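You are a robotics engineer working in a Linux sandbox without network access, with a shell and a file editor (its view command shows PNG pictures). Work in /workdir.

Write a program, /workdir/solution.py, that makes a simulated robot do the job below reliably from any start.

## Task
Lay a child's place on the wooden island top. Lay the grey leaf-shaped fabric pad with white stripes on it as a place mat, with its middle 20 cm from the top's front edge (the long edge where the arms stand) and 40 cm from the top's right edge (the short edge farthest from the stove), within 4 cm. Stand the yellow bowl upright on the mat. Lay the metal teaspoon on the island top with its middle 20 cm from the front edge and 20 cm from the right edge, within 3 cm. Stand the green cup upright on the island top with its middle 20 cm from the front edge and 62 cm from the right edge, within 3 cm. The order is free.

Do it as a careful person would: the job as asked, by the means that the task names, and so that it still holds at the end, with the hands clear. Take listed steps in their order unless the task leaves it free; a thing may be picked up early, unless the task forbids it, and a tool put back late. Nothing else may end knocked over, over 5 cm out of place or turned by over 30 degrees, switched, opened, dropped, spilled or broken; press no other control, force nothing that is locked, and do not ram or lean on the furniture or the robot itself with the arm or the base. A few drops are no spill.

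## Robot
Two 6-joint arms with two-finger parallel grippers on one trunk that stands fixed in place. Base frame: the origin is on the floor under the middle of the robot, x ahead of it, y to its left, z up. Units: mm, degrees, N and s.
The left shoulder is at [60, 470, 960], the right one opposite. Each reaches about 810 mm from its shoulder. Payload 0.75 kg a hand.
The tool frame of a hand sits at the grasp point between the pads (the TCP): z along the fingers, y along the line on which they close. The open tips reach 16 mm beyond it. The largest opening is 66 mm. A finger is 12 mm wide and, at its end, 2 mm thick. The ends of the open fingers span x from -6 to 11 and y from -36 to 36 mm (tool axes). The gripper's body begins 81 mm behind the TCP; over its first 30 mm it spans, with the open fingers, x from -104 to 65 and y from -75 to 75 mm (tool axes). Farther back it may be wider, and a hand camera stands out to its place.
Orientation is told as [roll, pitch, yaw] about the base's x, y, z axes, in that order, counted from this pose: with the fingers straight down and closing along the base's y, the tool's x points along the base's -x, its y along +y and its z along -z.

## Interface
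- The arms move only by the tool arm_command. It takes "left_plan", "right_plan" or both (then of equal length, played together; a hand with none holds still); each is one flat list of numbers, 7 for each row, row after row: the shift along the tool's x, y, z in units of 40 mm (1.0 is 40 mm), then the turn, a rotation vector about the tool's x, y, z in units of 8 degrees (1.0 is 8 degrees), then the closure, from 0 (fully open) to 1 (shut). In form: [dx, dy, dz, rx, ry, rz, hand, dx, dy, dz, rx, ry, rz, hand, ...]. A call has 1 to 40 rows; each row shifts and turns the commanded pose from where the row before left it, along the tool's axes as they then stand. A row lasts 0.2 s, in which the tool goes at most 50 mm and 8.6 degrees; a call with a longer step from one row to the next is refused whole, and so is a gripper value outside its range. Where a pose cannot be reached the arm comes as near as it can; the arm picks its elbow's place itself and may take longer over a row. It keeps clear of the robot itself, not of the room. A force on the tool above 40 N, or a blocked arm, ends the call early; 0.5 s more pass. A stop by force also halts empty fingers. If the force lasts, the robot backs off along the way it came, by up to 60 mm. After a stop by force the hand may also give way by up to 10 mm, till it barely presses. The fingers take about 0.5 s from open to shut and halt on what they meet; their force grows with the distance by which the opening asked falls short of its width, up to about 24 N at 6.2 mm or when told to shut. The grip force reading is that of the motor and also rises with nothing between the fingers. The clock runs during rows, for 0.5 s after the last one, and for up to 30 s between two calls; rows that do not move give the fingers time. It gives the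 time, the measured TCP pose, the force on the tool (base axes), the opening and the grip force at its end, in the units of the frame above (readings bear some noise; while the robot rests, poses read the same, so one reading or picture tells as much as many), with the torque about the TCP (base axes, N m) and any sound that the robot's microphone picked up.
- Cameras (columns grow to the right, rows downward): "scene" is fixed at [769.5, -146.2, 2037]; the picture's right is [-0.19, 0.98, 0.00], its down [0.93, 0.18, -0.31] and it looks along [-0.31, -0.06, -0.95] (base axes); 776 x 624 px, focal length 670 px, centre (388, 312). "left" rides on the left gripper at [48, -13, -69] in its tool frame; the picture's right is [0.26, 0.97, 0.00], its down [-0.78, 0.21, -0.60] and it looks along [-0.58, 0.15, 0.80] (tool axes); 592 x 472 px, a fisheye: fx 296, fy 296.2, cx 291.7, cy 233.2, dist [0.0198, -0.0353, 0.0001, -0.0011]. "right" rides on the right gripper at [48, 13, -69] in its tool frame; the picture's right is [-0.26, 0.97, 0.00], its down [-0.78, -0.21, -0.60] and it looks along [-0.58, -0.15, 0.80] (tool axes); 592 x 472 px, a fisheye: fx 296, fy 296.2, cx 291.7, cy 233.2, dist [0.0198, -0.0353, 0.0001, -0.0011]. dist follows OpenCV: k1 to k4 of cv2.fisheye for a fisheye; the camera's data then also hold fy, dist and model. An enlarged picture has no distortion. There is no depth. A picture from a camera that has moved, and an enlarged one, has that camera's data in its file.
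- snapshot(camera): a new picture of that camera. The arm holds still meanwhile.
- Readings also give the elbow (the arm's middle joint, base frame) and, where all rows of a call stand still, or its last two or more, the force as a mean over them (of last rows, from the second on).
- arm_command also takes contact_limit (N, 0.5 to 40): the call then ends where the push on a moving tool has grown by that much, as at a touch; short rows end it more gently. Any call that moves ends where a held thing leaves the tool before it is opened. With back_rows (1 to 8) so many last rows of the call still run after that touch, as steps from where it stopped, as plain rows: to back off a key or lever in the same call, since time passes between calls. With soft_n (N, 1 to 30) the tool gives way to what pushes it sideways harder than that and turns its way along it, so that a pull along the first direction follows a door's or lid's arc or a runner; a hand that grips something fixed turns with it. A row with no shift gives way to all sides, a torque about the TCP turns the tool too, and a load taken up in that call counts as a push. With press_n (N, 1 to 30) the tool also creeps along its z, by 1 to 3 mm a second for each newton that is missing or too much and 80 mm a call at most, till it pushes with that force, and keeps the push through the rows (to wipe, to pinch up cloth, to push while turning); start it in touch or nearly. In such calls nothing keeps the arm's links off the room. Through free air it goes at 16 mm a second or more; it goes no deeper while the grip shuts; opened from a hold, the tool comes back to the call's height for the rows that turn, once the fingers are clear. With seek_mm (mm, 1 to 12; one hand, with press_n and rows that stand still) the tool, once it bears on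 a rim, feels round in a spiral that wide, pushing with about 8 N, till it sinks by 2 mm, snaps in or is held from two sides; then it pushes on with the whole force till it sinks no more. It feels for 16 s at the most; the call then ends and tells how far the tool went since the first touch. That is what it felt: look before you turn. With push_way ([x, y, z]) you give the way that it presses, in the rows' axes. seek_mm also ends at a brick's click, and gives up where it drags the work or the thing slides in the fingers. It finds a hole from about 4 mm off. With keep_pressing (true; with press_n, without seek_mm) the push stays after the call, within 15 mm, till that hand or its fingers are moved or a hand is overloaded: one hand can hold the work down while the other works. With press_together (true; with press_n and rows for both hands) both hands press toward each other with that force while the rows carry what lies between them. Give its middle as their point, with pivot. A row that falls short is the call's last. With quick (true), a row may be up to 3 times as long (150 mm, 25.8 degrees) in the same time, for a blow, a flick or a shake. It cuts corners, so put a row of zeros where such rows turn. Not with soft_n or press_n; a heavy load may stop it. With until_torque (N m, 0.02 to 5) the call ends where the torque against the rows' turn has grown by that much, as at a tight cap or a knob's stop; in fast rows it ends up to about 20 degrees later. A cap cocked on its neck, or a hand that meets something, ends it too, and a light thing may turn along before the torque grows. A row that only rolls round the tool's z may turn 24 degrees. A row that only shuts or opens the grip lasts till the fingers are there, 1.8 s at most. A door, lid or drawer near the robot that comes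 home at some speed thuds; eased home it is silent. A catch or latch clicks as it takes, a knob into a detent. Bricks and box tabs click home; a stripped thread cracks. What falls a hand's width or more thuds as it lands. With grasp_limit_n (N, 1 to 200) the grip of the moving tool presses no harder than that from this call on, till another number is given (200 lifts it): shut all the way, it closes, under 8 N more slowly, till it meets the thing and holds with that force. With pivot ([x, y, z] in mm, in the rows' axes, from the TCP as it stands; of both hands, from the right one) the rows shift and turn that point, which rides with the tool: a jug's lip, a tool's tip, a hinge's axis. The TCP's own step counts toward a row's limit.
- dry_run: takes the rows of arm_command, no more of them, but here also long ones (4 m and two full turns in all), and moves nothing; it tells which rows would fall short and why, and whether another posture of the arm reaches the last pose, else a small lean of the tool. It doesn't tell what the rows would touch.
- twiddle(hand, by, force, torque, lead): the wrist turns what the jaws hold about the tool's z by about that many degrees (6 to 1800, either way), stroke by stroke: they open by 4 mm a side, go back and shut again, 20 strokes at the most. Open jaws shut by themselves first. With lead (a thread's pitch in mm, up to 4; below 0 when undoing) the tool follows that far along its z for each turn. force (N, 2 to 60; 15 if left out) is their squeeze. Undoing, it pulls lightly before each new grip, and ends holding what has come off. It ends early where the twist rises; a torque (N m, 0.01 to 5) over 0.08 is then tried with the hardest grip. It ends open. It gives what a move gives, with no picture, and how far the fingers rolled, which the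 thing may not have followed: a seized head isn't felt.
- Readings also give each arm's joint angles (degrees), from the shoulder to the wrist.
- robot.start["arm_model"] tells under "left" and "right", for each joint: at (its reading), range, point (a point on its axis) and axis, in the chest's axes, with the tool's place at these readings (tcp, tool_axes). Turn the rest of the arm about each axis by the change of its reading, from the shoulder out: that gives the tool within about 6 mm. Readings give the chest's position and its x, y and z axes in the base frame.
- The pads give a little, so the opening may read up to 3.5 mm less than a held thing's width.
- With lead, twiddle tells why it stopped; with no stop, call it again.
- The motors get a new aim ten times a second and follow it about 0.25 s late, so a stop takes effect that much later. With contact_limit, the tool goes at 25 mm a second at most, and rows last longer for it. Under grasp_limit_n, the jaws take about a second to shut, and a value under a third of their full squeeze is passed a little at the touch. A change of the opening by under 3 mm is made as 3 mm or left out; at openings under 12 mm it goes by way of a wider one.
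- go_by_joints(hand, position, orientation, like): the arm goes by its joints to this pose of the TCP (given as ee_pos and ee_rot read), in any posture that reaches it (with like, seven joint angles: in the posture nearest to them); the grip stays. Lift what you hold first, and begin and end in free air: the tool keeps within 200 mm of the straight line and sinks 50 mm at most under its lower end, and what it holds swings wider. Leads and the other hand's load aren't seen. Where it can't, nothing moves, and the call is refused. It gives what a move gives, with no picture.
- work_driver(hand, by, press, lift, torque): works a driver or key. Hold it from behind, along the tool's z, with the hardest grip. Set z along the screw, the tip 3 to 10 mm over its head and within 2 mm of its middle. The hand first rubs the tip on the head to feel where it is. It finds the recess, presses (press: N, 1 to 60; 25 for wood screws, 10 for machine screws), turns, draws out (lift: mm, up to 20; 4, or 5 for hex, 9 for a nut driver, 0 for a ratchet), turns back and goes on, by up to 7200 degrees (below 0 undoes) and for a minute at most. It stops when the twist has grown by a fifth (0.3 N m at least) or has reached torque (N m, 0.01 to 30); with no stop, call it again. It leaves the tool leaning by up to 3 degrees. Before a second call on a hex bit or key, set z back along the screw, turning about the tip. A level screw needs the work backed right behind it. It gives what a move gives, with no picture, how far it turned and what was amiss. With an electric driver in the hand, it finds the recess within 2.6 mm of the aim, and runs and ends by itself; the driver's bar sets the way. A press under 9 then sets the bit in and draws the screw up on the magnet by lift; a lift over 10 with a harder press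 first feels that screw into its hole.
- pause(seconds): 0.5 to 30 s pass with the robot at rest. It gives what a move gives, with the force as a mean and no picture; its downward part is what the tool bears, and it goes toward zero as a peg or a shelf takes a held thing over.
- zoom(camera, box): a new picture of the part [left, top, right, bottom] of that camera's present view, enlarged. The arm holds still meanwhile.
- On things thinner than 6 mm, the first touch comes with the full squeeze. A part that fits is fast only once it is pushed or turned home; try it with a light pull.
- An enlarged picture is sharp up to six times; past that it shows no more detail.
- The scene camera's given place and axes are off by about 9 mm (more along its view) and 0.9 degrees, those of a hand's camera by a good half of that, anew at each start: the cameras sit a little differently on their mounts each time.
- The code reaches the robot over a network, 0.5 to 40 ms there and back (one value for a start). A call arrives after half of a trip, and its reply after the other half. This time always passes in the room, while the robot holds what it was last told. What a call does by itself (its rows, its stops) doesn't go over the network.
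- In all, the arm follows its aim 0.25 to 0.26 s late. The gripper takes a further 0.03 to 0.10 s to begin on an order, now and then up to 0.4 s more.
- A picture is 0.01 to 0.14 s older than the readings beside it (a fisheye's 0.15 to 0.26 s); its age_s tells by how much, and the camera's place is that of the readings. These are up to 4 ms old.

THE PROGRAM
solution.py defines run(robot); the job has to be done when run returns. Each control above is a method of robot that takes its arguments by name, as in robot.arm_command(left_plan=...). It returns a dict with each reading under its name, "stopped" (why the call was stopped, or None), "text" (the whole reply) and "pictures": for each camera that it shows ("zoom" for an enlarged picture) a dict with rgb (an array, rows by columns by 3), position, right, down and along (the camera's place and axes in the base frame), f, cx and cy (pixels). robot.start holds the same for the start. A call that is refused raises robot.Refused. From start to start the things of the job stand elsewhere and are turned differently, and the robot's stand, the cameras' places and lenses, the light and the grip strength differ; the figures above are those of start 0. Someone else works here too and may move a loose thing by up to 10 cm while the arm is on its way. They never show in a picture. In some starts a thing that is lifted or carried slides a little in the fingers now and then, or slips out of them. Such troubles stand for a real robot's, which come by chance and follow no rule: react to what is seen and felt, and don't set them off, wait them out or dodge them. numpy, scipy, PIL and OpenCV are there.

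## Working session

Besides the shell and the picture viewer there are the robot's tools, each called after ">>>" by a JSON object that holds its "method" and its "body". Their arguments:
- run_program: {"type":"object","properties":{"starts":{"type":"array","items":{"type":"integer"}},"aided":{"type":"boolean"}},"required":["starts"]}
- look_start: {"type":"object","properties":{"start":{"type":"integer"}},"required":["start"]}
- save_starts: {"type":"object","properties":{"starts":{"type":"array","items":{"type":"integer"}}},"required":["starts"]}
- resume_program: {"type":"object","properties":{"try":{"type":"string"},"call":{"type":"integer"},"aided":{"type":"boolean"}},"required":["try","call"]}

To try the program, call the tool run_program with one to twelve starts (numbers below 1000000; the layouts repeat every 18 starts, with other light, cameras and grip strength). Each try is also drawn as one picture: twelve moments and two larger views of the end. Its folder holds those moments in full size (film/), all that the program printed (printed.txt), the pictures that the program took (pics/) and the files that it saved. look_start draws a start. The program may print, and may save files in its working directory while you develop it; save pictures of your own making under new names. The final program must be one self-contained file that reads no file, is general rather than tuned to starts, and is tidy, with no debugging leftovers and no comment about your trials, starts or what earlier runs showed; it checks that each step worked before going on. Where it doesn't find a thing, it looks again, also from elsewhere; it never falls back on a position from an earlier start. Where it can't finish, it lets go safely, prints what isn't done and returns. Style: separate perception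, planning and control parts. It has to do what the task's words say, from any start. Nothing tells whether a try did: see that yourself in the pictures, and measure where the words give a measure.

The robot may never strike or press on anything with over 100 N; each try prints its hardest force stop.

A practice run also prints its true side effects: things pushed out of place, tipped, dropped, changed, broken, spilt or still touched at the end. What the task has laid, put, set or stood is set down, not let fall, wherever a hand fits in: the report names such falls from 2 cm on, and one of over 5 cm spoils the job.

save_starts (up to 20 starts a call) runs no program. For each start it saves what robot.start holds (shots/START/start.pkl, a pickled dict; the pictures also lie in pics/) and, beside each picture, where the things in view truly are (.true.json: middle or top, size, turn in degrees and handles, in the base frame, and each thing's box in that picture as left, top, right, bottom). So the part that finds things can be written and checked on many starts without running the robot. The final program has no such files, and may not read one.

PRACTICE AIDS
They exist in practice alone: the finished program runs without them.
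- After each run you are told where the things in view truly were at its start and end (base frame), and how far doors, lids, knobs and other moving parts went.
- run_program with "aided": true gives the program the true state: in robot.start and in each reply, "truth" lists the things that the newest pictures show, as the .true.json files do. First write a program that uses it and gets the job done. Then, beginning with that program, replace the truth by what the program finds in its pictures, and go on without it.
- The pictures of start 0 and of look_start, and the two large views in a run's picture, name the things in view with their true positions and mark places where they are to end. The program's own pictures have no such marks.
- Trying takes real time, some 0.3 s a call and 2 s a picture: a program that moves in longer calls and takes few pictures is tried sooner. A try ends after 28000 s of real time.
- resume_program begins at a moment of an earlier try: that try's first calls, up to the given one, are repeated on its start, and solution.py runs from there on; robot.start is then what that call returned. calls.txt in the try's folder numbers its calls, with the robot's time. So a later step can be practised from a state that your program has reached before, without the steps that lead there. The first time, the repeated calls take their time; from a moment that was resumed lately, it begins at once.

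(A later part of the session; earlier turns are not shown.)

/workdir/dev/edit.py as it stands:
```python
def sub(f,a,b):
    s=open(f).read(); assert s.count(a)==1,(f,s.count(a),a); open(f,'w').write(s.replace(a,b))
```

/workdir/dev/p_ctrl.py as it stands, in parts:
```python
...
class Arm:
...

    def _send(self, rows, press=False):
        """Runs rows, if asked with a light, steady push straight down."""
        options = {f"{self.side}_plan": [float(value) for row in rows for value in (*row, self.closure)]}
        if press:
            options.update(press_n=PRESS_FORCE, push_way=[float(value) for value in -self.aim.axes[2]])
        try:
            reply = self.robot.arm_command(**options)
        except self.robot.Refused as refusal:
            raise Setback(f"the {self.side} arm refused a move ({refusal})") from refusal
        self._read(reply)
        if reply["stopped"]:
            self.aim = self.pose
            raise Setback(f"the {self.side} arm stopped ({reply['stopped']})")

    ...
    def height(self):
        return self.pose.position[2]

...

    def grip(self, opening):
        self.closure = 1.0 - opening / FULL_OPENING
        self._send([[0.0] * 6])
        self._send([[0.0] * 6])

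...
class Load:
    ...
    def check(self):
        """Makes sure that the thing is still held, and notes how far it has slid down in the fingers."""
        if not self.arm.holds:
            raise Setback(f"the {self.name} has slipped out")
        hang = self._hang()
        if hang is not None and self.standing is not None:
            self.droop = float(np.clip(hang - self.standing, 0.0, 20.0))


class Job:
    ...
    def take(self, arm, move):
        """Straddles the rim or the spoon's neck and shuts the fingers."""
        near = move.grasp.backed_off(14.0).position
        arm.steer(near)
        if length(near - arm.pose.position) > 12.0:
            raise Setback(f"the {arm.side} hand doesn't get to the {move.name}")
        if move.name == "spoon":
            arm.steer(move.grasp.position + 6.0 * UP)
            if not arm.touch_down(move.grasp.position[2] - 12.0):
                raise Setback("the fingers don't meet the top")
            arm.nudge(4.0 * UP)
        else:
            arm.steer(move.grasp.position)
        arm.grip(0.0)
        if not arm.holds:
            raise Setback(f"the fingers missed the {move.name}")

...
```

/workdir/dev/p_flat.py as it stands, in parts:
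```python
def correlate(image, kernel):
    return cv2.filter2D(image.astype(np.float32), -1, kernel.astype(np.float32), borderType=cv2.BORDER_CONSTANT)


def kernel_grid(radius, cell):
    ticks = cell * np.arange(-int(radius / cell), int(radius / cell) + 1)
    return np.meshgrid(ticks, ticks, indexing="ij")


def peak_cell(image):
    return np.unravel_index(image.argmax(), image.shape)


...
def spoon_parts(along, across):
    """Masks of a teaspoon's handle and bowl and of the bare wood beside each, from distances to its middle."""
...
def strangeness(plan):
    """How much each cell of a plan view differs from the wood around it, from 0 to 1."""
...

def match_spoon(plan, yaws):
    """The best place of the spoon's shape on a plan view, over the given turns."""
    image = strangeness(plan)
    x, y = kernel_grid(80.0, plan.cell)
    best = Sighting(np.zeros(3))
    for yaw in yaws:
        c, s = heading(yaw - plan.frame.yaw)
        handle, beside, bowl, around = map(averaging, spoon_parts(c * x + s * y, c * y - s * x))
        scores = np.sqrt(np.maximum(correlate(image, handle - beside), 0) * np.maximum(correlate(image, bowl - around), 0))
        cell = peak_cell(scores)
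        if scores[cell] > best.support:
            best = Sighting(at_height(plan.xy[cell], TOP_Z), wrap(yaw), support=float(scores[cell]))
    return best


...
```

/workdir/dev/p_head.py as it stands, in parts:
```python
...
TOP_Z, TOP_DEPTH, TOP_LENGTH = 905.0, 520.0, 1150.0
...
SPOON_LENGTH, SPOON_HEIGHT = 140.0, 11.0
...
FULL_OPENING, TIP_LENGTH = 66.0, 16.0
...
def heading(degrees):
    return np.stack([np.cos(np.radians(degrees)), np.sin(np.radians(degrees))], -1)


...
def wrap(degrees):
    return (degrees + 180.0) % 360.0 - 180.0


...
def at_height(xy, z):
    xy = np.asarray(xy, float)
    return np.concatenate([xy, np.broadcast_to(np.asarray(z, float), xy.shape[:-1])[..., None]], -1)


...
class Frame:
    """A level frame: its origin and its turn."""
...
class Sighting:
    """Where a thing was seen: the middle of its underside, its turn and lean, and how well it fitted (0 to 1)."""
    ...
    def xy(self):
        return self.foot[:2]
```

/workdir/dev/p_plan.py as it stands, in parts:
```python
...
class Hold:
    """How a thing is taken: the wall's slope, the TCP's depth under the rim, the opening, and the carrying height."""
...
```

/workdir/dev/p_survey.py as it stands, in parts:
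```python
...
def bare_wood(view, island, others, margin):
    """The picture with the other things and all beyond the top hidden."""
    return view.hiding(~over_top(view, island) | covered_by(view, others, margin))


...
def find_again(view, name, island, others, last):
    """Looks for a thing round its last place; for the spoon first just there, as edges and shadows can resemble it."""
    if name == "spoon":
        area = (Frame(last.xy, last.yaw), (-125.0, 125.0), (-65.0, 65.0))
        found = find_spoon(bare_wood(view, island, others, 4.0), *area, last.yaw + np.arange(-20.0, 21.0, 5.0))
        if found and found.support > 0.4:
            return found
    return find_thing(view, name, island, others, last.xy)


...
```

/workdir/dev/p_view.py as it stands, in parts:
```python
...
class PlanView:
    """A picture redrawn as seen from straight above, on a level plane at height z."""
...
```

```bash
cd /workdir/dev; cat p_plan.py
```

```text
# ======================================================================== Planning

TRAVEL_Z = TOP_Z + CLUTTER_HEIGHT + 45.0
HIGH_LOOK, LOW_LOOK, LAST_LOOK = 110.0, 56.0, 33.0
LEAST_CLEARANCE = 6.0
EASY_SPARE, LEAST_SPARE = 50.0, 30.0


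@dataclass(frozen=True)
class Hold:
    """How a thing is taken: the wall's slope, the TCP's depth under the rim, the opening, and the carrying height."""
    slope: float
    depth: float
    opening: float
    lift: float


HOLDS = {"bowl": Hold(17.0, 7.0, 34.0, 15.0), "cup": Hold(4.5, 9.0, 30.0, 16.0), "spoon": Hold(0.0, 0.0, 30.0, 16.0)}


class Kinematics:
    """What one arm can reach, from the link lengths in the robot's arm model."""

    def __init__(self, start, side):
        model = start["arm_model"][side]
        shoulder, elbow, wrist = (np.array(model["point"][joint]) for joint in (1, 3, 5))
        self.side = side
        self.shoulder = np.array(start["chest position"]) + shoulder @ np.array(start["chest axes"])
        self.upper, self.fore = length(elbow - shoulder), length(wrist - elbow)
        self.hand = length(np.array(model["tcp"]) - wrist)
        self.least_spare = LEAST_SPARE
        self.shunned = []

    def at_ease(self):
        """The same arm kept farther from full stretch, where its joints' friction tells most."""
        other = copy.copy(self)
        other.least_spare = EASY_SPARE
        return other

    def wrist(self, pose):
        return pose.backed_off(self.hand).position - self.shoulder

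    def posture(self, pose):
        """The reach to spare, the wrist's bend and the hand's roll at a pose."""
        wrist = self.wrist(pose)
        span, radius = length(wrist), length(wrist[:2])
        outward = at_height(wrist[:2] / radius, 0.0)
        cosine = (self.fore ** 2 + span ** 2 - self.upper ** 2) / (2.0 * self.fore * span)
        slope = np.arctan2(radius, wrist[2]) + np.arccos(min(cosine, 1.0))
        forearm = np.sin(slope) * outward + np.cos(slope) * UP
        x, y, z = pose.axes.T
        hinge = np.cross(forearm, z)
        bend = np.degrees(np.arctan2(length(hinge), forearm @ z))
        return self.upper + self.fore - span, bend, np.degrees(np.arctan2(hinge @ x, hinge @ y))

    def strain(self, pose):
        """A cost that grows toward the arm's limits and is infinite beyond them."""
        spare, bend, roll = self.posture(pose)
        cramped = length(self.wrist(pose)[:2]) < 150.0
        if cramped or spare < self.least_spare or not 20.0 < bend < 122.0 or abs(roll) > 165.0:
            return np.inf
        return 0.02 * max(70.0 - spare, 0.0) ** 2 + 0.02 * abs(roll) + 0.3 * max(abs(roll) - 130.0, 0.0)

    def reluctance(self, pose):
        """A cost for a pose that is like those at which this arm has failed before."""
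        return 20.0 * sum(length(pose.position - other.position) < 30.0 and length(pose.rotation_to(other)) < 10.0
                          for other in self.shunned)

    def _unfold(self, pose):
        """A pose as the arm's bearing, the wrist's radius and height, and the tool's lean and spin in the arm's plane."""
        wrist = self.wrist(pose)
        local = turn(UP, -bearing(wrist)) @ pose.axes @ TOOL_DOWN
        axis = np.cross(UP, local[:, 2])
        lean = axis[:2] * np.degrees(np.arccos(np.clip(local[2, 2], -1.0, 1.0))) / max(length(axis), 1e-9)
        return np.array([bearing(wrist), length(wrist[:2]), wrist[2], *lean, bearing((leaning(lean).T @ local)[:, 0])])

    def _fold(self, azimuth, radius, height, lean_x, lean_y, spin):
        axes = turn(UP, azimuth) @ leaning((lean_x, lean_y)) @ turn(UP, spin) @ TOOL_DOWN
        return Pose(self.shoulder + at_height(radius * heading(azimuth), height) + self.hand * axes[:, 2], axes)

    def swing(self, start, end):
        """A path round the shoulder that keeps the hand's roll within its range."""
        return [self._fold(*values) for values in np.linspace(self._unfold(start), self._unfold(end), 13)[1:]]

    def overhead(self, pose):
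        """The pose at travelling height, drawn toward the shoulder as far as the arm needs."""
        raised = pose.shifted(max(TRAVEL_Z - pose.position[2], 0.0) * UP)
        inward = -at_height(heading(bearing(self.wrist(raised))), 0.0)
        while self.posture(raised)[0] < 45.0 and length(self.wrist(raised)[:2]) > 200.0:
            raised = raised.shifted(5.0 * inward)
        return raised

    def park(self):
        """A pose over the robot's own stand, out of the scene camera's view of the island."""
        return self._fold(-np.sign(self.shoulder[1]) * 72.0, 260.0, TRAVEL_Z + 20.0 + self.hand - self.shoulder[2], 0, 0, 0)


def obstacle_points(layout, name):
    """Points on everything but the named thing."""
    columns = [at_height(layout.clutter, TOP_Z + share * CLUTTER_HEIGHT) for share in (0.05, 0.5, 1.0)]
    return np.concatenate(columns + [surface_points(*other) for other in layout.others(name).items()])


def hand_clearance(pose, opening, points):
    """The least gap between points and the fingers, the gripper's body or its camera."""
    local = (points - pose.position) @ pose.axes
    x, y, z = local[length(local) < 260.0].T
    flank = np.minimum(2.0 + 0.9 * (TIP_LENGTH - z), 45.0)
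    fingers = np.max([np.abs(x) - 18.0, 0.75 * (np.abs(y) - opening / 2 - flank), z - TIP_LENGTH], 0)
    body = np.max([-104.0 - x, x - 65.0, np.abs(y) - 75.0, z + 81.0], 0)
    camera = length(np.stack([x - 48.0, y, z + 69.0], -1)) - 28.0
    return np.min([fingers, body, camera], initial=100.0)


def thing_clearance(name, sighting, points):
    """The least gap, seen from above, between a thing and the points that are as high as some part of it."""
    local = (points - sighting.foot) @ turn(UP, sighting.yaw)
    local = local[local[:, 2] > 0.0]
    if name in VESSELS:
        gaps = length(local[:, :2]) - np.interp(local[:, 2], *VESSELS[name].rings())
    elif name == "mat":
        gaps = length(local[:, :2]) - MAT_RADIUS - MAT_BULGE
    else:
        gaps = np.hypot(np.maximum(np.abs(local[:, 0]) - SPOON_LENGTH / 2 + 14.0, 0.0), local[:, 1]) - 14.0
    return np.min(gaps, initial=100.0)


def crowding(clearance):
    """A cost that grows as a gap narrows and is infinite when it is too narrow."""
    return np.inf if clearance < LEAST_CLEARANCE else 0.03 * max(35.0 - clearance, 0.0) ** 2


def grasp_pose(name, thing, around, flip, lean):
    """The TCP on a vessel's rim at a bearing from its middle, or on the spoon's neck; lean is about the closing line."""
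    if name == "spoon":
        axes = turn(UP, thing.yaw + flip) @ turn(Y_AXIS, lean) @ TOOL_DOWN
        return Pose(thing.foot, axes).backed_off(TIP_LENGTH)
    vessel, hold = VESSELS[name], HOLDS[name]
    wall = turn(UP, around - 90.0) @ turn(X_AXIS, -hold.slope)
    rim = thing.foot + at_height((vessel.radius - 1.5) * heading(around), vessel.height)
    return Pose(rim - hold.depth * wall[:, 2], wall @ turn(Y_AXIS, lean) @ turn(UP, flip) @ TOOL_DOWN)


def routes(start, end):
    """The straight way between two places, then ways round a corner that lies ever farther to one side."""
    shares = np.linspace(0.0, 1.0, 13)[:, None]
    sideways = heading(bearing(end - start) + 90.0)
    for detour in (0.0, 40.0, -40.0, 80.0, -80.0, 130.0, -130.0):
        yield start + shares * (end - start) + detour * sideways * (1.0 - np.abs(2.0 * shares - 1.0))


@dataclass(frozen=True)
class Move:
    """One thing's move by one arm: the TCP where it takes hold, along the way, and where it lets go."""
    name: str
    side: str
    opening: float
    grasp: Pose
    path: list
    release: Pose

    def shifted(self, shift):
        return replace(self, grasp=self.grasp.shifted(shift), release=self.release.shifted(shift),
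                       path=[pose.shifted(shift) for pose in self.path])


def access_cost(arm, pose, opening, points):
    """The cost of coming down to a pose, or of leaving it."""
    strain = max(arm.strain(pose), arm.strain(pose.shifted(30.0 * UP)), arm.strain(pose.backed_off(LOW_LOOK)))
    if np.isinf(strain):
        return strain
    low = pose.backed_off(LOW_LOOK)
    high = arm.overhead(pose.backed_off(HIGH_LOOK))
    gaps = [hand_clearance(pose, opening, points), hand_clearance(low, FULL_OPENING, points),
            hand_clearance(low.toward(high, 0.5), FULL_OPENING, points)]
    return strain + crowding(min(gaps)) + arm.reluctance(pose)


def standing_up(points, ground):
    """The points that rise above a mat lying under or beside the hand."""
    return points[points[:, 2] > ground + 1.0]


def carry_path(arm, layout, name, grasp, goal, swing, points):
    """The TCP's way with the thing held level just above what it crosses, or None if there is no free one."""
    thing, hold = layout.things[name], HOLDS[name]
    for route in routes(thing.xy, goal.xy):
        lift = TOP_Z + hold.lift
        if name in VESSELS and "mat" in layout.things:
            gap = length(route - layout.things["mat"].xy).min() - MAT_RADIUS - MAT_BULGE
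            lift += MAT_HEIGHT * (gap < VESSELS[name].radius)
        path = []
        for xy, angle in zip(route, np.linspace(0.0, swing, len(route))):
            carried = Sighting(at_height(xy, lift), thing.yaw + angle)
            pose = grasp.swung(thing.foot, angle).shifted(carried.foot - thing.foot)
            least = min(thing_clearance(name, thing, points), LEAST_CLEARANCE) - 1.0
            if (thing_clearance(name, carried, points) < least or np.isinf(arm.strain(pose))
                    or hand_clearance(pose, 0.0, points) < LEAST_CLEARANCE
                    or layout.island.inside(xy) < min(layout.island.inside(thing.xy), 40.0) - 1.0
                    or (path and abs(arm.posture(pose)[2] - arm.posture(path[-1])[2]) > 90.0)):
                break
            path.append(pose)
        else:
            return path
    return None


def plan_carry(arms, layout, name, goal):
    """The easiest way to pick a thing up and set it down at the goal, or None."""
    thing, hold = layout.things[name], HOLDS[name]
    points = obstacle_points(layout, name)
    tall = standing_up(points, TOP_Z + MAT_HEIGHT)
    if name == "spoon":
        pairs = [(0.0, wrap(goal.yaw - thing.yaw) + extra) for extra in (0.0, 180.0, -180.0)]
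    else:
        pairs = list(itertools.product(np.arange(0.0, 360.0, 15.0), np.arange(-180.0, 181.0, 15.0)))
    options = []
    for arm, flip, lean in itertools.product(arms, (0.0, 180.0), (0.0, 13.0, -13.0, 26.0, -26.0)):
        taking, leaving = {}, {}
        for around, swing in pairs:
            if around not in taking:
                grasp = grasp_pose(name, thing, around, flip, lean)
                taking[around] = grasp, access_cost(arm, grasp, hold.opening, points if name == "spoon" else tall)
            grasp, cost = taking[around]
            if np.isinf(cost):
                continue
            end = (around + swing) % 360.0
            if end not in leaving:
                release = grasp.swung(thing.foot, swing).shifted(goal.foot - thing.foot)
                leaving[end] = release, access_cost(arm, release, hold.opening, tall)
            release, more = leaving[end]
            cost += more + 0.35 * abs(lean) + 0.04 * abs(swing)
            if name == "spoon":
                cost += 0.1 * abs(wrap(thing.yaw + swing - goal.yaw))
            if np.isfinite(cost):
                options.append((cost, arm, grasp, swing, release))
    for _, arm, grasp, swing, release in sorted(options, key=lambda option: option[0])[:60]:
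        path = carry_path(arm, layout, name, grasp, goal, swing, points)
        if path:
            return Move(name, arm.side, hold.opening, grasp, path, release)
    return None


def riding_on_mat(layout):
    return [name for name, seen in layout.others("mat").items() if ground_height(seen.xy, layout.things) > TOP_Z]


def without(layout, names):
    return replace(layout, things={name: seen for name, seen in layout.things.items() if name not in names})


def plan_slide(arms, layout, goal):
    """The easiest way to slide the mat to the goal under two fingertips, or None."""
    mat = layout.things["mat"]
    points = obstacle_points(without(layout, riding_on_mat(layout)), "mat")
    least = min(thing_clearance("mat", mat, points), LEAST_CLEARANCE) - 1.0
    route = next((route for route in routes(mat.xy, goal.xy)
                  if all(thing_clearance("mat", Sighting(at_height(xy, TOP_Z)), points) > least
                         and layout.island.inside(xy) > min(layout.island.inside(mat.xy), MAT_RADIUS) - 1.0
                         for xy in route)), None)
    if route is None:
        return None
    tall, fixed = (standing_up(p, TOP_Z + MAT_HEIGHT) for p in (obstacle_points(layout, "mat"), points))
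    options = []
    for arm in arms:
        outward = bearing(at_height(route.mean(0), 0.0) - arm.shoulder)
        for inset, lean in itertools.product((0.0, 25.0, 50.0), (0.0, 10.0, 20.0, 30.0)):
            axes = turn(UP, outward) @ turn(Y_AXIS, -lean) @ TOOL_DOWN
            path = [Pose(at_height(xy - inset * heading(outward), TOP_Z + MAT_HEIGHT), axes).backed_off(TIP_LENGTH)
                    for xy in route]
            cost = access_cost(arm, path[0], FULL_OPENING, tall) + access_cost(arm, path[-1], FULL_OPENING, fixed)
            cost += max(crowding(hand_clearance(pose, FULL_OPENING, fixed)) for pose in path)
            options.append((cost + 0.1 * inset + 0.2 * lean, Move("mat", arm.side, FULL_OPENING, path[0], path, path[-1])))
    cost, move = min(options, key=lambda option: option[0])
    return move if np.isfinite(cost) else None


def goal_of(layout, name):
    """Where a thing is to end. The spoon's handle points to the front edge."""
    frame = layout.island.frame
    if name == "bowl":
        return Sighting(layout.things["mat"].foot + MAT_HEIGHT * UP)
    return Sighting(at_height(frame.to_base(GOALS[name]), TOP_Z), frame.yaw)


def distance_to_goal(layout, name):
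    """How far a thing is from its goal; infinite if that can't be told."""
    if name not in layout.things or (name == "bowl" and "mat" not in layout.things):
        return np.inf
    return float(length(layout.things[name].xy - goal_of(layout, name).xy))


def plan_move(arms, layout, name, goal):
    """A move to the goal, or to a free place so near that it still counts."""
    points = obstacle_points(layout, name)
    near = [0.4 * TOLERANCES[name] * at_height(heading(angle), 0.0) for angle in np.arange(0.0, 360.0, 45.0)]
    goals = [replace(goal, foot=goal.foot + shift) for shift in near]
    roomiest = max(goals, key=lambda other: thing_clearance(name, other, points))
    for target in (goal, roomiest):
        if name == "mat":
            move = plan_slide(arms, layout, target)
        else:
            free = thing_clearance(name, target, points) > LEAST_CLEARANCE
            move = plan_carry(arms, layout, name, target) if free else None
        if move:
            return move
    return None


def spare_places(layout, name, near, reserved=()):
    """Free places for a thing on the bare top, clear of the others' goals and of reserved points, nearest first."""
    frame, thing = layout.island.frame, layout.things[name]
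    goals = [surface_points(other, goal_of(layout, other)) for other in ("mat", "spoon") if other != name]
    points = np.concatenate([*reserved, *goals, obstacle_points(layout, name)])
    mats = [frame.to_base(GOALS["mat"])] + [seen.xy for other, seen in layout.things.items() if other == "mat"]
    spots = frame.to_base(list(itertools.product(np.arange(70.0, 400.0, 25.0), np.arange(80.0, 900.0, 25.0))))
    for xy in sorted(spots, key=lambda spot: length(spot - near)):
        place = replace(thing, foot=at_height(xy, TOP_Z))
        if length(xy - thing.xy) > 30.0 and length(xy - mats).min() > MAT_RADIUS and thing_clearance(name, place, points) > 20.0:
            yield place


def plan_relay(arms, layout, name):
    """A move to a place between the arms, from which the thing can be taken on to its goal."""
    between = np.mean([arm.shoulder[:2] for arm in arms], 0) + (250.0, 0.0)
    for place in itertools.islice(spare_places(layout, name, between), 8):
        onward = replace(layout, things={**layout.things, name: place})
        move = plan_carry(arms, layout, name, place)
        if move and plan_move(arms, onward, name, goal_of(layout, name)):
            return move
    return None


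def plan_aside(arms, layout, name, blocked):
    """A move that puts a thing down nearby, out of the blocked thing's way."""
    lane = np.linspace(layout.things[blocked].xy, goal_of(layout, blocked).xy, 8)
    reserved = [surface_points(blocked, Sighting(at_height(xy, TOP_Z + 1.0))) for xy in lane]
    places = itertools.islice(spare_places(layout, name, layout.things[name].xy, reserved), 6)
    return next(filter(None, (plan_carry(arms, layout, name, place) for place in places)), None)


def candidate_moves(arms, layout, pending):
    """Moves for the things not yet in place: straight to a goal, else from arm to arm, else clearing the way."""
    ready = [name for name in pending if np.isfinite(distance_to_goal(layout, name))
             and not (name == "bowl" and "mat" in pending)]
    for usable in ([arm.at_ease() for arm in arms], arms):
        yield from (plan_move(usable, layout, name, goal_of(layout, name)) for name in ready)
        yield from (plan_relay(usable, layout, name) for name in ready if name in HOLDS)
    for name, blocker in itertools.product(ready, HOLDS):
        if blocker != name and blocker in layout.things:
            if plan_move(arms, without(layout, [blocker]), name, goal_of(layout, name)):
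                yield plan_aside(arms, layout, blocker, name)


def next_move(arms, layout, pending):
    return next(filter(None, candidate_moves(arms, layout, pending)), None)
```

```bash
cd /workdir/dev; cat p_hand.py p_round.py dbg.py build.sh edit.py; cat t_spoon.py; cat summ.py; cat t_grip.py
```

```text
def in_tool_frame(view, pose):
    other = copy.copy(view)
    other.origin = pose.axes.T @ (view.origin - pose.position)
    other.axes = view.axes @ pose.axes
    return other


def finger_outline(side, opening, reach=1.0):
    """Corners of a finger's outline in the tool frame: outer flank, both ends of the tip, inner flank."""
    corners = FINGER_OUTLINE.copy()
    corners[[0, 3]] = corners[[1, 2]] + reach * (corners[[0, 3]] - corners[[1, 2]])
    return (corners + (0.0, opening / 2, 0.0)) * (1, side, 1)


def find_camera_shift(view, pose, opening):
    """Where a hand's camera sits against its given place (tool frame), from the fingers in its picture."""
    local = in_tool_frame(view, pose)
    points, normals = [], []
    for side in (-1, 1):
        corners = finger_outline(side, opening, 0.6)
        middle = local.project(corners).mean(0)
        for a, b in zip(corners, corners[1:]):
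            first, last = local.project([a, b])
            normal = heading(bearing(last - first) + 90.0)
            points.append(np.linspace(a, b, 14)[1:-1])
            normals += [normal * np.sign(normal @ (first - middle))] * 12
    points, normals = np.concatenate(points), np.array(normals)
    brightness = np.log(view.rgb[..., 0] + 15.0)
    shift = np.zeros(3)
    for step, count, blur in ((1.8, 12, 2.5), (0.4, 7, 0.7)):
        image = cv2.GaussianBlur(brightness, (0, 0), blur)
        ticks = step * np.arange(-count, count + 1)
        shifts = shift + np.stack(np.meshgrid(ticks, ticks, ticks), -1).reshape(-1, 3)
        pixels = local.project(points - shifts[:, None])
        across = (1.0 + blur) * normals
        scores = np.tanh(view.sample(pixels + across, image) - view.sample(pixels - across, image)).mean(1)
        shift = shifts[scores.argmax()]
    return shift if scores.max() > 0.3 else None


def finger_mask(view, pose, opening):
    """Pixels of a hand's picture that its fingers may cover."""
    local = in_tool_frame(view, pose)
    mask = np.zeros(view.rgb.shape[:2], np.uint8)
    for side in (-1, 1):
        corners = local.project(finger_outline(side, opening))
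        corners[[0, 3]] += 8.0 * (corners[[0, 3]] - corners[[1, 2]])
        cv2.fillPoly(mask, [corners.round().astype(np.int32)], 1)
    return grown(mask, 7)


def yellowness(rgb):
    r, g, b = np.moveaxis(rgb, -1, 0)
    return (g - b - 0.7 * np.maximum(r - g, 0) - 3.0 * np.maximum(g - r, 0)) / (g + 30.0)


def greenness(rgb):
    r, g, b = np.moveaxis(rgb, -1, 0)
    return (g - np.maximum(r, b)) / (g + 25.0)


@dataclass(frozen=True)
class Vessel:
    """A round, open thing: its outer profile as (height, radius) pairs, and how to tell its colour."""
    profile: tuple
    colour: object
    threshold: float

    @property
    def height(self):
        return self.profile[-1][0]

    @property
    def radius(self):
        return self.profile[-1][1]

    @property
    def foot_radius(self):
        return self.profile[0][1]

    def rings(self, count=12):
        heights = np.linspace(0.0, self.height, count)
        return heights, np.interp(heights, *zip(*self.profile))


VESSELS = {"bowl": Vessel(((0, 26.5), (8, 39), (16, 47), (24, 52), (32, 55), (46, 58.5)), yellowness, 0.45),
           "cup": Vessel(((0, 25.3), (85, 32)), greenness, 0.3)}


def free_outline(blob, hidden):
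    """Pixels of a blob's outline that lie on its convex hull and border on nothing that hides it."""
    contours, _ = cv2.findContours(blob.astype(np.uint8), cv2.RETR_EXTERNAL, cv2.CHAIN_APPROX_NONE)
    outline = np.concatenate(contours)[:, 0]
    near_hull = np.zeros(blob.shape, np.uint8)
    cv2.polylines(near_hull, [cv2.convexHull(outline)], True, 1, 5)
    free = (near_hull > 0) & ~grown(hidden, 3)
    return outline[free[outline[:, 1], outline[:, 0]]].astype(float)


def vessel_outlines(view, vessel, search):
    """Outlines of the largest patches of the vessel's colour that reach into the searched pixels."""
    smooth = cv2.GaussianBlur(view.rgb, (0, 0), 1.0)
    score = vessel.colour(smooth)
    usable = search & ~view.hidden
    if usable.sum() < 200:
        return []
    background = np.percentile(score[usable], 35)
    peak = cv2.erode(np.where(usable, score, -1.0).astype(np.float32), disc(3)).max()
    if peak - background < 0.13:
        return []
    patches = (score > background + vessel.threshold * (peak - background)) & ~view.hidden
    labels, count = ndimage.label(cv2.morphologyEx(patches.astype(np.uint8), cv2.MORPH_OPEN, disc(1)))
    areas = np.bincount(labels[usable], minlength=count + 1)[1:]
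    shade = smooth.max(-1) < 0.35 * np.median(smooth.max(-1)[usable])
    blobs = [labels == k + 1 for k in np.argsort(-areas)[:3] if areas[k] > 150]
    if len(blobs) > 1:
        blobs.append(np.any(blobs[:2], 0))
    return [free_outline(blob, view.hidden | (shade & ~patches)) for blob in blobs]


def silhouette_gaps(origin, rays, vessel, foot, lean):
    """By how much each ray passes outside a vessel (mm); zero for the rays along its outline."""
    axes = leaning(lean)
    start, rays = (origin - foot) @ axes, rays @ axes
    heights, radii = vessel.rings()
    steps = (heights - start[2]) / np.minimum(rays[:, 2:], -0.05)
    offsets = start[:2] + steps[..., None] * rays[:, None, :2]
    distance = length(offsets) + 1e-9
    slant = np.einsum("ijk,ik->ij", offsets, rays[:, :2]) / distance / rays[:, 2:]
    return ((distance - radii) / np.hypot(1.0, slant)).min(1)


def fit_vessel(view, vessel, outline, z, z_spread, lean_spread):
    outline = outline[::max(1, len(outline) // 150)]
    rays = view.rays(outline)

    def gaps(p):
        return silhouette_gaps(view.origin, rays, vessel, p[:3], p[3:])

    def residuals(p):
        return np.concatenate([np.tanh(gaps(p) / soft) * soft * 0.25, (p[2:] - (z, 0, 0)) / spreads])

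    middle = np.median(view.on_plane(outline, z + 0.5 * vessel.height), 0)
    starts = (np.array([*(middle + shift), z, 0.0, 0.0]) for shift in itertools.product(np.arange(-45.0, 46.0, 15.0), repeat=2))
    p = min(starts, key=lambda start: np.minimum(np.abs(gaps(start)), 20.0).sum())
    for soft, spreads in ((20.0, (0.3, 0.2, 0.2)), (5.0, (z_spread, 0.5, 0.5)), (2.5, (z_spread, *[lean_spread] * 2))):
        p = least_squares(residuals, p, max_nfev=30).x
    good = np.abs(gaps(p)) < 3.0
    around = outline[good] - view.project(p[:3] + 0.7 * vessel.height * UP)
    sectors = np.unique(np.floor(np.arctan2(around[:, 1], around[:, 0]) / np.pi * 12))
    return Sighting(p[:3], lean=tuple(p[3:]), support=len(sectors) / 24 * good.mean())


def find_vessel(view, vessel, search, z, z_spread=0.3, lean_spread=0.2):
    """An upright vessel that stands at about height z, or None."""
    fits = [fit_vessel(view, vessel, outline, z, z_spread, lean_spread)
            for outline in vessel_outlines(view, vessel, search) if len(outline) > 30]
    return max((fit for fit in fits if fit.support > 0.3), key=lambda fit: fit.support, default=None)



# ---- dev only
import pickle as _pk
np.set_printoptions(precision=1,suppress=True,linewidth=200)
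_run=run
_LOG=open('log.txt','w')
def _log(*a): _print(*a,file=_LOG,flush=True)
_print=print
def print(*a): _log(*a); _print(*a)
_PICS=[]
class _Proxy:
    def __init__(s,r): s._r=r; s.start=r.start; s.Refused=r.Refused; s.n=0; s.truth=None
    def __getattr__(s,k):
        f=getattr(s._r,k)
        def g(**kw):
            s.n+=1; r=f(**kw)
            if k=='arm_command':
                h=list(kw)[0].split('_')[0]; import sys
                fr=sys._getframe(1); names=[]
                while fr and len(names)<6: names.append(fr.f_code.co_name); fr=fr.f_back
                _log(f"  .{s.n} t{r['time_s']} {h[0]} {'<'.join(n for n in names if n not in('_send','follow','execute','run','nudge','carry'))} n{len(kw[h+'_plan'])//7} {r[h+'_ee_pos']} {r[h+'_ee_rot']} F{r[h+'_force']} w{r[h+'_gripper_width']} g{r[h+'_finger_force']}",r['stopped'] or '',*[f'{a}={b}' for a,b in r.items() if 'sound' in a or 'hear' in a])
            elif r.get('truth'):
                t=[f"{x['name'].split()[-1]}{[int(v) for v in x['centre']]}t{x.get('tilt')}y{x['yaw']:.0f}".replace(' ','') for x in r['truth'] if x['name'] in('pot holder','toddler bowl','toddler cup','teaspoon') and x['centre'][0]<670]
                _log(f'  .{s.n} {kw["camera"]}',*t)
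            else: _log(f'  .{s.n} {k} {kw}')
            return r
        return g
def _wrap(obj,name,fmt):
    f=getattr(obj,name) if not isinstance(obj,dict) else obj[name]
    def g(*a,**k):
        r=f(*a,**k); m=fmt(a,r)
        if m: _log(m)
        return r
    if isinstance(obj,dict): obj[name]=g
    else: setattr(obj,name,g)
def _s(x): return x and f'{x.foot} yaw{x.yaw:.0f} lean{np.array(x.lean)} sup{x.support:.2f}'
_wrap(globals(),'find_thing',lambda a,r:f"  {'wide' if a[0].by_hand else 'see'} {a[1]} {'hand' if a[0].by_hand else 'scene'} {_s(r)}")
_wrap(globals(),'find_again',lambda a,r:f"  see {a[1]} hand {_s(r)}")
_wrap(globals(),'next_move',lambda a,r:r and f"MOVE {r.name} {r.side} grasp {r.grasp.position} z{r.grasp.axes[:,2]*10} release {r.release.position} z{r.release.axes[:,2]*10} post {[np.round(k.posture(p)) for k in a[0] if k.side==r.side for p in (r.grasp,r.release)]}")
_look=Arm.look
def _look2(self):
    v=_look(self); _PICS.append((self.robot.n,self.side,self.pose.position,self.pose.axes,self.opening,v.origin,v.axes)); _pk.dump(_PICS,open('looks.pkl','wb')); return v
Arm.look=_look2
def run(robot): _run(_Proxy(robot))

_follow=Arm.follow
def _follow2(self,*a,**k):
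    _follow(self,*a,**k); w=self.kinematics.wrist(self.aim)
    _log(f'    lag {self.pose.position-self.aim.position} r {length(w[:2]):.0f} h {w[2]:.0f}')
Arm.follow=_follow2

DROPS=False
_check=Load.check; _done=set(); _JOB=[]
_ji=Job.__init__
def _ji2(self,r): _ji(self,r); _JOB.append(self)
Job.__init__=_ji2
def _check2(self):
    _check(self); self.k=getattr(self,'k',0)+1
    foot=self.arm.pose.position+self.arm.pose.axes@self.foot_in_hand
    _log('HELD',self.name,foot,'droop %.1f'%self.droop,self.arm.opening)
    if DROPS and self.name not in _done:
        rng=np.random.default_rng(int(abs(_JOB[0].robot.start['left_ee_pos'][0])*10)); D=rng.uniform(95,150); K=rng.integers(2,7)
        if (length(foot[:2]-_JOB[0].layout.things['mat'].xy)<D if self.name=='bowl' else self.k==K):
            _done.add(self.name); print('TEST drop',self.name); self.arm.closure=0.75; self.arm._send([[0.]*6]); self.arm.closure=1.0; self.arm.opening=0.
            raise Setback('test drop')
Load.check=_check2

SHUN=True
_al=Job.align; _cnt=Counter()
def _al2(self,arm,move):
    _cnt[move.name]+=1
    if SHUN and move.name=='spoon' and _cnt['spoon']<=2+int(abs(self.robot.start['left_ee_pos'][0])*10)%2: raise Setback('test refusal')
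    return _al(self,arm,move)
Job.align=_al2
#!/bin/bash
cd /workdir/dev
cat p_head.py p_view.py p_island.py p_hand.py p_round.py p_flat.py p_survey.py p_plan.py p_ctrl.py > ../solution.py
[ "$1" = final ] || cat dbg.py >> ../solution.py
python3 -m py_compile ../solution.py
def sub(f,a,b):
    s=open(f).read(); assert s.count(a)==1,(f,s.count(a),a); open(f,'w').write(s.replace(a,b))
import sys,re; sys.path.insert(0,'/workdir/dev')
from hv import *
from multiprocessing import Pool
def scores(plan,yaws,two):
    image=strangeness(plan); x,y=kernel_grid(80.,plan.cell); best=np.zeros(image.shape)
    for yaw in yaws:
        c,s=heading(yaw-plan.frame.yaw); al,ac=c*x+s*y,c*y-s*x
        h,b,w,a=spoon_parts(al,ac)
        def con(inn,out):
            if not two: return np.maximum(correlate(image,averaging(inn)-averaging(out)),0)
            return np.maximum(np.minimum(*(correlate(image,averaging(inn)-averaging(out&(k*ac>0))) for k in(-1,1))),0)
        best=np.maximum(best,np.sqrt(con(h,b)*con(w,a)))
    return best
def one(d):
    L=open(d+'/log.txt').read(); out=[]; rng=np.random.default_rng(0)
    m=re.search(r'holder\[([^\]]*)\]',L); x0,y0=[int(v) for v in m[1].split(',')[:2]]; corner=np.array([round((x0-40)/50)*50-200,round((y0+150)/50)*50+10-400.])
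    S={}
    for m in re.finditer(r'\.(\d+) (?:left|right) (.*)\n(?:  wide.*\n)?  see spoon hand',L):
        q=re.search(r'teaspoon\[([^\]]*)\]t\S+?y(\S+)',m[2])
        if q: S[int(m[1])]=(np.array([float(x) for x in q[1].split(',')]),float(q[2]))
    for n,f,j,pose,op,org in views(d):
        if n in S:
            t,yaw=S[n]; v=View(j); v.origin=org; v=v.hiding(finger_mask(v,pose,op)); r=[]
            isl=Island(Frame(corner),np.eye(3),np.zeros(3))
            for vv,two in((bare_wood(v,isl,{},4.),False),(v,False),(v,True)):
                plan=PlanView(vv,Frame(t[:2],yaw),(-140,140),(-100,100),TOP_Z+SPOON_HEIGHT,2.)
                sc=scores(plan,yaw+np.arange(-20,21,5),two); D=length(plan.xy-t[:2])
                c=peak_cell(sc*(D<32)); loc=plan.frame.from_base(plan.xy)-plan.frame.from_base(plan.xy[c])
                false=(sc*((np.abs(loc[...,1])>12)|(np.abs(loc[...,0])>35))*(D<70)).max()
                r+=[sc[c],false]
            out.append((d[-11:],n,r))
    return out
R=sum(Pool().map(one,sorted(glob.glob('/workdir/runs/01[1234]_*'))),[])
A=np.array([r[2] for r in R]); np.set_printoptions(precision=2); print(len(A))
for k,nm in enumerate(('masked','open','open two-sided')):
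    print(nm,'true',np.percentile(A[:,2*k],[0,2,10,50]),'false',np.percentile(A[:,2*k+1],[50,90,98,100]),'gap',np.sort(A[:,2*k]-A[:,2*k+1])[:6])
for r in R:
    if r[2][2]-r[2][3]<0.15 or r[2][4]-r[2][5]<0.15: print(r[0],r[1],np.array(r[2]))
"""summ.py [-v] run dirs: concise account of tries (aided logs)."""
import sys,re,os,numpy as np
args=[a for a in sys.argv[1:] if a[0]!='-']; V='-v' in sys.argv; H='-h' in sys.argv
NM={'holder':'mat','bowl':'bowl','teaspoon':'spoon','cup':'cup'}
def vec(s): return np.array([float(x) for x in re.split(r'[ ,]+',s.strip())])
for d in args:
    f=d+'/log.txt' if os.path.exists(d+'/log.txt') else d+'/printed.txt'
    print('==',d); truth={}; out=[]; tcp=None; held=False; cur=None; shut=False; last={}
    for l in open(f):
        m=re.match(r'  \.(\d+) (scene|left|right)\b(.*)',l)
        if m:
            n=m[1]
            for k,p,t,y in re.findall(r'(\w+)\[([^\]]*)\]t(\S+?)y(\S+)',m[3]):
                k=NM[k]; p=vec(p)
                if k in truth and np.linalg.norm(p-truth[k][0])>8 and not (k==cur and touched):
                    out.append(f'[{k} MOVED {(p-truth[k][0]).astype(int)} @{n} d{last.get(k,0):.0f}->{np.linalg.norm(p-tcp):.0f}]')
                truth[k]=(p,t,y)
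                if tcp is not None: last[k]=np.linalg.norm(p-tcp)
            continue
        m=re.match(r'  \.(\d+) t(\S+) (\w) (\S*) n\d+ \[([^\]]*)\] \[([^\]]*)\] F\[([^\]]*)\] w(\S+) g(\S+)(.*)',l)
        if m:
            tcp=vec(m[5]); F=np.linalg.norm(vec(m[7]))
            if 'grip<take' in m[4] or 'slide' in m[4]: touched=True
            if m[10].strip(): out.append(f'<{m[1]} {m[4]}:{m[10].strip()[:150]}>')
            if F>31: out.append(f'(F{F:.0f}@{m[1]})')
            continue
        m=re.match(r'MOVE (\w+) (\w+)',l)
        if m:
            if out: print(' ',*out)
            cur=m[1]; touched=False; out=[f'@{n} {m[1]}/{m[2][0]}']; continue
        m=re.match(r'  see (\w+) (hand|scene) (None|\[([^\]]*)\] yaw(\S+) lean\[([^\]]*)\] sup(\S+))',l)
        if m:
            if m[3]=='None': out.append(f'{m[1]}-{m[2]}:None')
            elif m[2]=='hand' and H and m[1] in truth:
                e=vec(m[4])[:2]-truth[m[1]][0][:2]; out.append(f'({e[0]:.0f},{e[1]:.0f}|{m[7][1:]})')
            continue
        m=re.match(r'HELD (\w+) \[([^\]]*)\] droop (\S+) (\S+)',l)
        if m:
            if m[1] in truth and m[1]!='spoon' and H:
                half={'bowl':23,'cup':43}[m[1]]; p,t,y=truth[m[1]]; z=p[2]-half
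                out.append(f"h{z-905:.0f}t{t}d{float(m[3]):.0f}")
            continue
        if l[0]!=' ' and not l.startswith('Done'): out.append('!'+l.strip())
    print(' ',*out)
    if len(truth)==4:
        e=truth['bowl'][0]-truth['mat'][0]
        print('  end: bowl on mat',e.astype(int),'tilts',{k:v[1] for k,v in truth.items()})
import sys,re
for d in sys.argv[1:]:
    L=open(d+'/log.txt').read()
    for part in L.split('MOVE ')[1:]:
        if part.startswith('spoon') and 'grip<take' in part:
            z=re.search(r'z\[([^\]]*)\]',part)[1].split()[-1]
            g=re.search(r'grip<take n1 \[([^\]]*)\] .* g(\S+)',part)
            t=re.findall(r'teaspoon\[([^\]]*)\]t(\S+?)y(\S+)',part)
            w=re.findall(r'(?:grip<take|transport|touch_down<let_go) .* w(\S+) g',part)
            print(d[5:],z,g[1],'g'+g[2],t[-2],'->',t[-1],' '.join(w),'LOST' if 'left the tool' in part or 'slipped' in part else 'test' if 'TEST' in part else '')
```

```bash
cd /workdir/dev; rm -rf ../dev_bak_014; cp -r /workdir/dev ../dev_bak_014; cat > e15.py <<'EOF'
from edit import sub
s=open('p_flat.py').read()
i=s.index('def match_spoon')
s=s[:i]+'''def match_spoon(view, frame, x_range, y_range, yaws, cell):
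    """The best fit of the spoon's shape with its middle in the given ranges, over the given turns."""
    reach, best = 80.0, Sighting(np.zeros(3))
    ranges = np.add((x_range, y_range), (-reach, reach))
    plan = PlanView(view, frame, *ranges, TOP_Z + SPOON_HEIGHT, cell)
    if plan.valid.sum() < 500:
        return best
    image = strangeness(plan)
    x, y = kernel_grid(reach, cell)
    inner = (slice(len(x) // 2, -(len(x) // 2)),) * 2
    for yaw in yaws:
        c, s = heading(yaw - frame.yaw)
        handle, beside, bowl, around = map(averaging, spoon_parts(c * x + s * y, c * y - s * x))
        fits = [np.maximum(correlate(image, kernel)[inner], 0) for kernel in (handle - beside, bowl - around)]
        scores = np.sqrt(fits[0] * fits[1])
        peak = peak_cell(scores)
        if scores[peak] > best.support:
            best = Sighting(at_height(plan.xy[inner][peak], TOP_Z), wrap(yaw), support=float(scores[peak]))
    return best


def find_spoon(view, frame, x_range, y_range, yaws=range(0, 360, 5), least_support=0.25):
    """The teaspoon, or None; its yaw points from its handle to its bowl."""
    found = match_spoon(view, frame, x_range, y_range, yaws, 2.0)
    if found.support > least_support:
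        yaws = found.yaw + np.arange(-4.0, 4.1, 1.0)
        found = match_spoon(view, Frame(found.xy, found.yaw), (-10.0, 10.0), (-6.0, 6.0), yaws, 0.8)
    return found if found.support > least_support else None
'''
open('p_flat.py','w').write(s)
sub('p_survey.py','''    """Looks for a thing round its last place; for the spoon first just there, as edges and shadows can resemble it."""
    if name == "spoon":
        area = (Frame(last.xy, last.yaw), (-125.0, 125.0), (-65.0, 65.0))
        found = find_spoon(bare_wood(view, island, others, 4.0), *area, last.yaw + np.arange(-20.0, 21.0, 5.0))
        if found and found.support > 0.4:
            return found
''','''    """Looks for a thing round its last place; for the spoon only close by, as edges and shadows can resemble it."""
    if name == "spoon":
        yaws = last.yaw + np.arange(-20.0, 21.0, 5.0)
        return find_spoon(view, Frame(last.xy, last.yaw), (-56.0, 56.0), (-56.0, 56.0), yaws, 0.38)
''')
sub('p_ctrl.py','np.clip(hang - self.standing, 0.0, 20.0)','np.clip(hang - self.standing - 2.0, 0.0, 20.0)')
sub('p_plan.py','''    """How a thing is taken: the wall's slope, the TCP's depth under the rim, the opening, and the carrying height."""
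    slope: float
    depth: float
    opening: float
    lift: float


HOLDS = {"bowl": Hold(17.0, 7.0, 34.0, 15.0), "cup": Hold(4.5, 9.0, 30.0, 16.0), "spoon": Hold(0.0, 0.0, 30.0, 16.0)}
''','''    """How a thing is taken: its wall's slope, the TCP's depth under its rim, the opening, the grip's force (N)
    and the carrying height."""
    slope: float
    depth: float
    opening: float
    squeeze: float
    lift: float


HOLDS = {"bowl": Hold(slope=17.0, depth=7.0, opening=34.0, squeeze=200.0, lift=15.0),
         "cup": Hold(slope=4.5, depth=9.0, opening=30.0, squeeze=200.0, lift=16.0),
         "spoon": Hold(slope=0.0, depth=0.0, opening=30.0, squeeze=14.0, lift=16.0)}
''')
sub('p_ctrl.py','''    def _send(self, rows, press=False):
        """Runs rows, if asked with a light, steady push straight down."""
        options = {f"{self.side}_plan": [float(value) for row in rows for value in (*row, self.closure)]}
''','''    def _send(self, rows, press=False, **options):
        """Runs rows, if asked with a light, steady push straight down."""
        options[f"{self.side}_plan"] = [float(value) for row in rows for value in (*row, self.closure)]
''')
sub('p_ctrl.py','''    def grip(self, opening):
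        self.closure = 1.0 - opening / FULL_OPENING
        self._send([[0.0] * 6])
''','''    def grip(self, opening, squeeze=200.0):
        self.closure = 1.0 - opening / FULL_OPENING
        self._send([[0.0] * 6], grasp_limit_n=squeeze)
''')
sub('p_ctrl.py','arm.grip(0.0)','arm.grip(0.0, HOLDS[move.name].squeeze)')
sub('dbg.py','SHUN=True','SHUN=False')
sub('dbg.py',"h=list(kw)[0].split('_')[0]","h=[a for a in kw if a.endswith('_plan')][0].split('_')[0]")
EOF
PYTHONPATH=. python3 e15.py && ./build.sh && cat t_survey.py && python3 t_grip.py ../runs/01[0-4]_start* | cut -c1-220
```

```text
exec(open('perc.py').read())
from view import load
from sheet import sheet
TN={'mat':'pot holder','bowl':'toddler bowl','cup':'toddler cup','spoon':'teaspoon'};E={n:[] for n in TN};ims=[];LAY={}
for i in range(58):
    s,T=load(i); v=View(s['pictures']['scene']); c=np.array(T['island top']['top'][:2])-(260,400)
    isl=find_island(v);L=survey(v,isl)
    LAY[i]=L.clutter-isl.frame.origin+c
    for n in TN:
        if n not in L.things: print(i,n,'none');continue
        f=L.things[n];e=isl.frame.from_base(f.xy)-(np.array(T[TN[n]]['centre'][:2])-c)+((13,0) if n=='mat' else 0);E[n].append([*e,f.support*100])
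        if np.abs(e).max()>6: print(i,n,e,round(f.support,2))
    if i in(0,5,11,24,28,37,45,46):
        im=s['pictures']['scene']['rgb'][...,::-1].copy()
        for q in isl.correct(v).project(at_height(L.clutter,TOP_Z)): cv2.circle(im,tuple(q.astype(int)),2,(255,0,0),-1)
        ims.append(im)
for n in E: e=np.array(E[n]);print(n,np.median(e,0),e.std(0),e[:,2].min())
sheet(ims,'../tmp/s.png',4,440);pickle.dump(LAY,open('clutter.pkl','wb'))Traceback (most recent call last):
  File "/workdir/dev/t_grip.py", line 3, in <module>
    L=open(d+'/log.txt').read()
      ~~~~^^^^^^^^^^^^^^
FileNotFoundError: [Errno 2] No such file or directory: '../runs/010_start4/log.txt'
```

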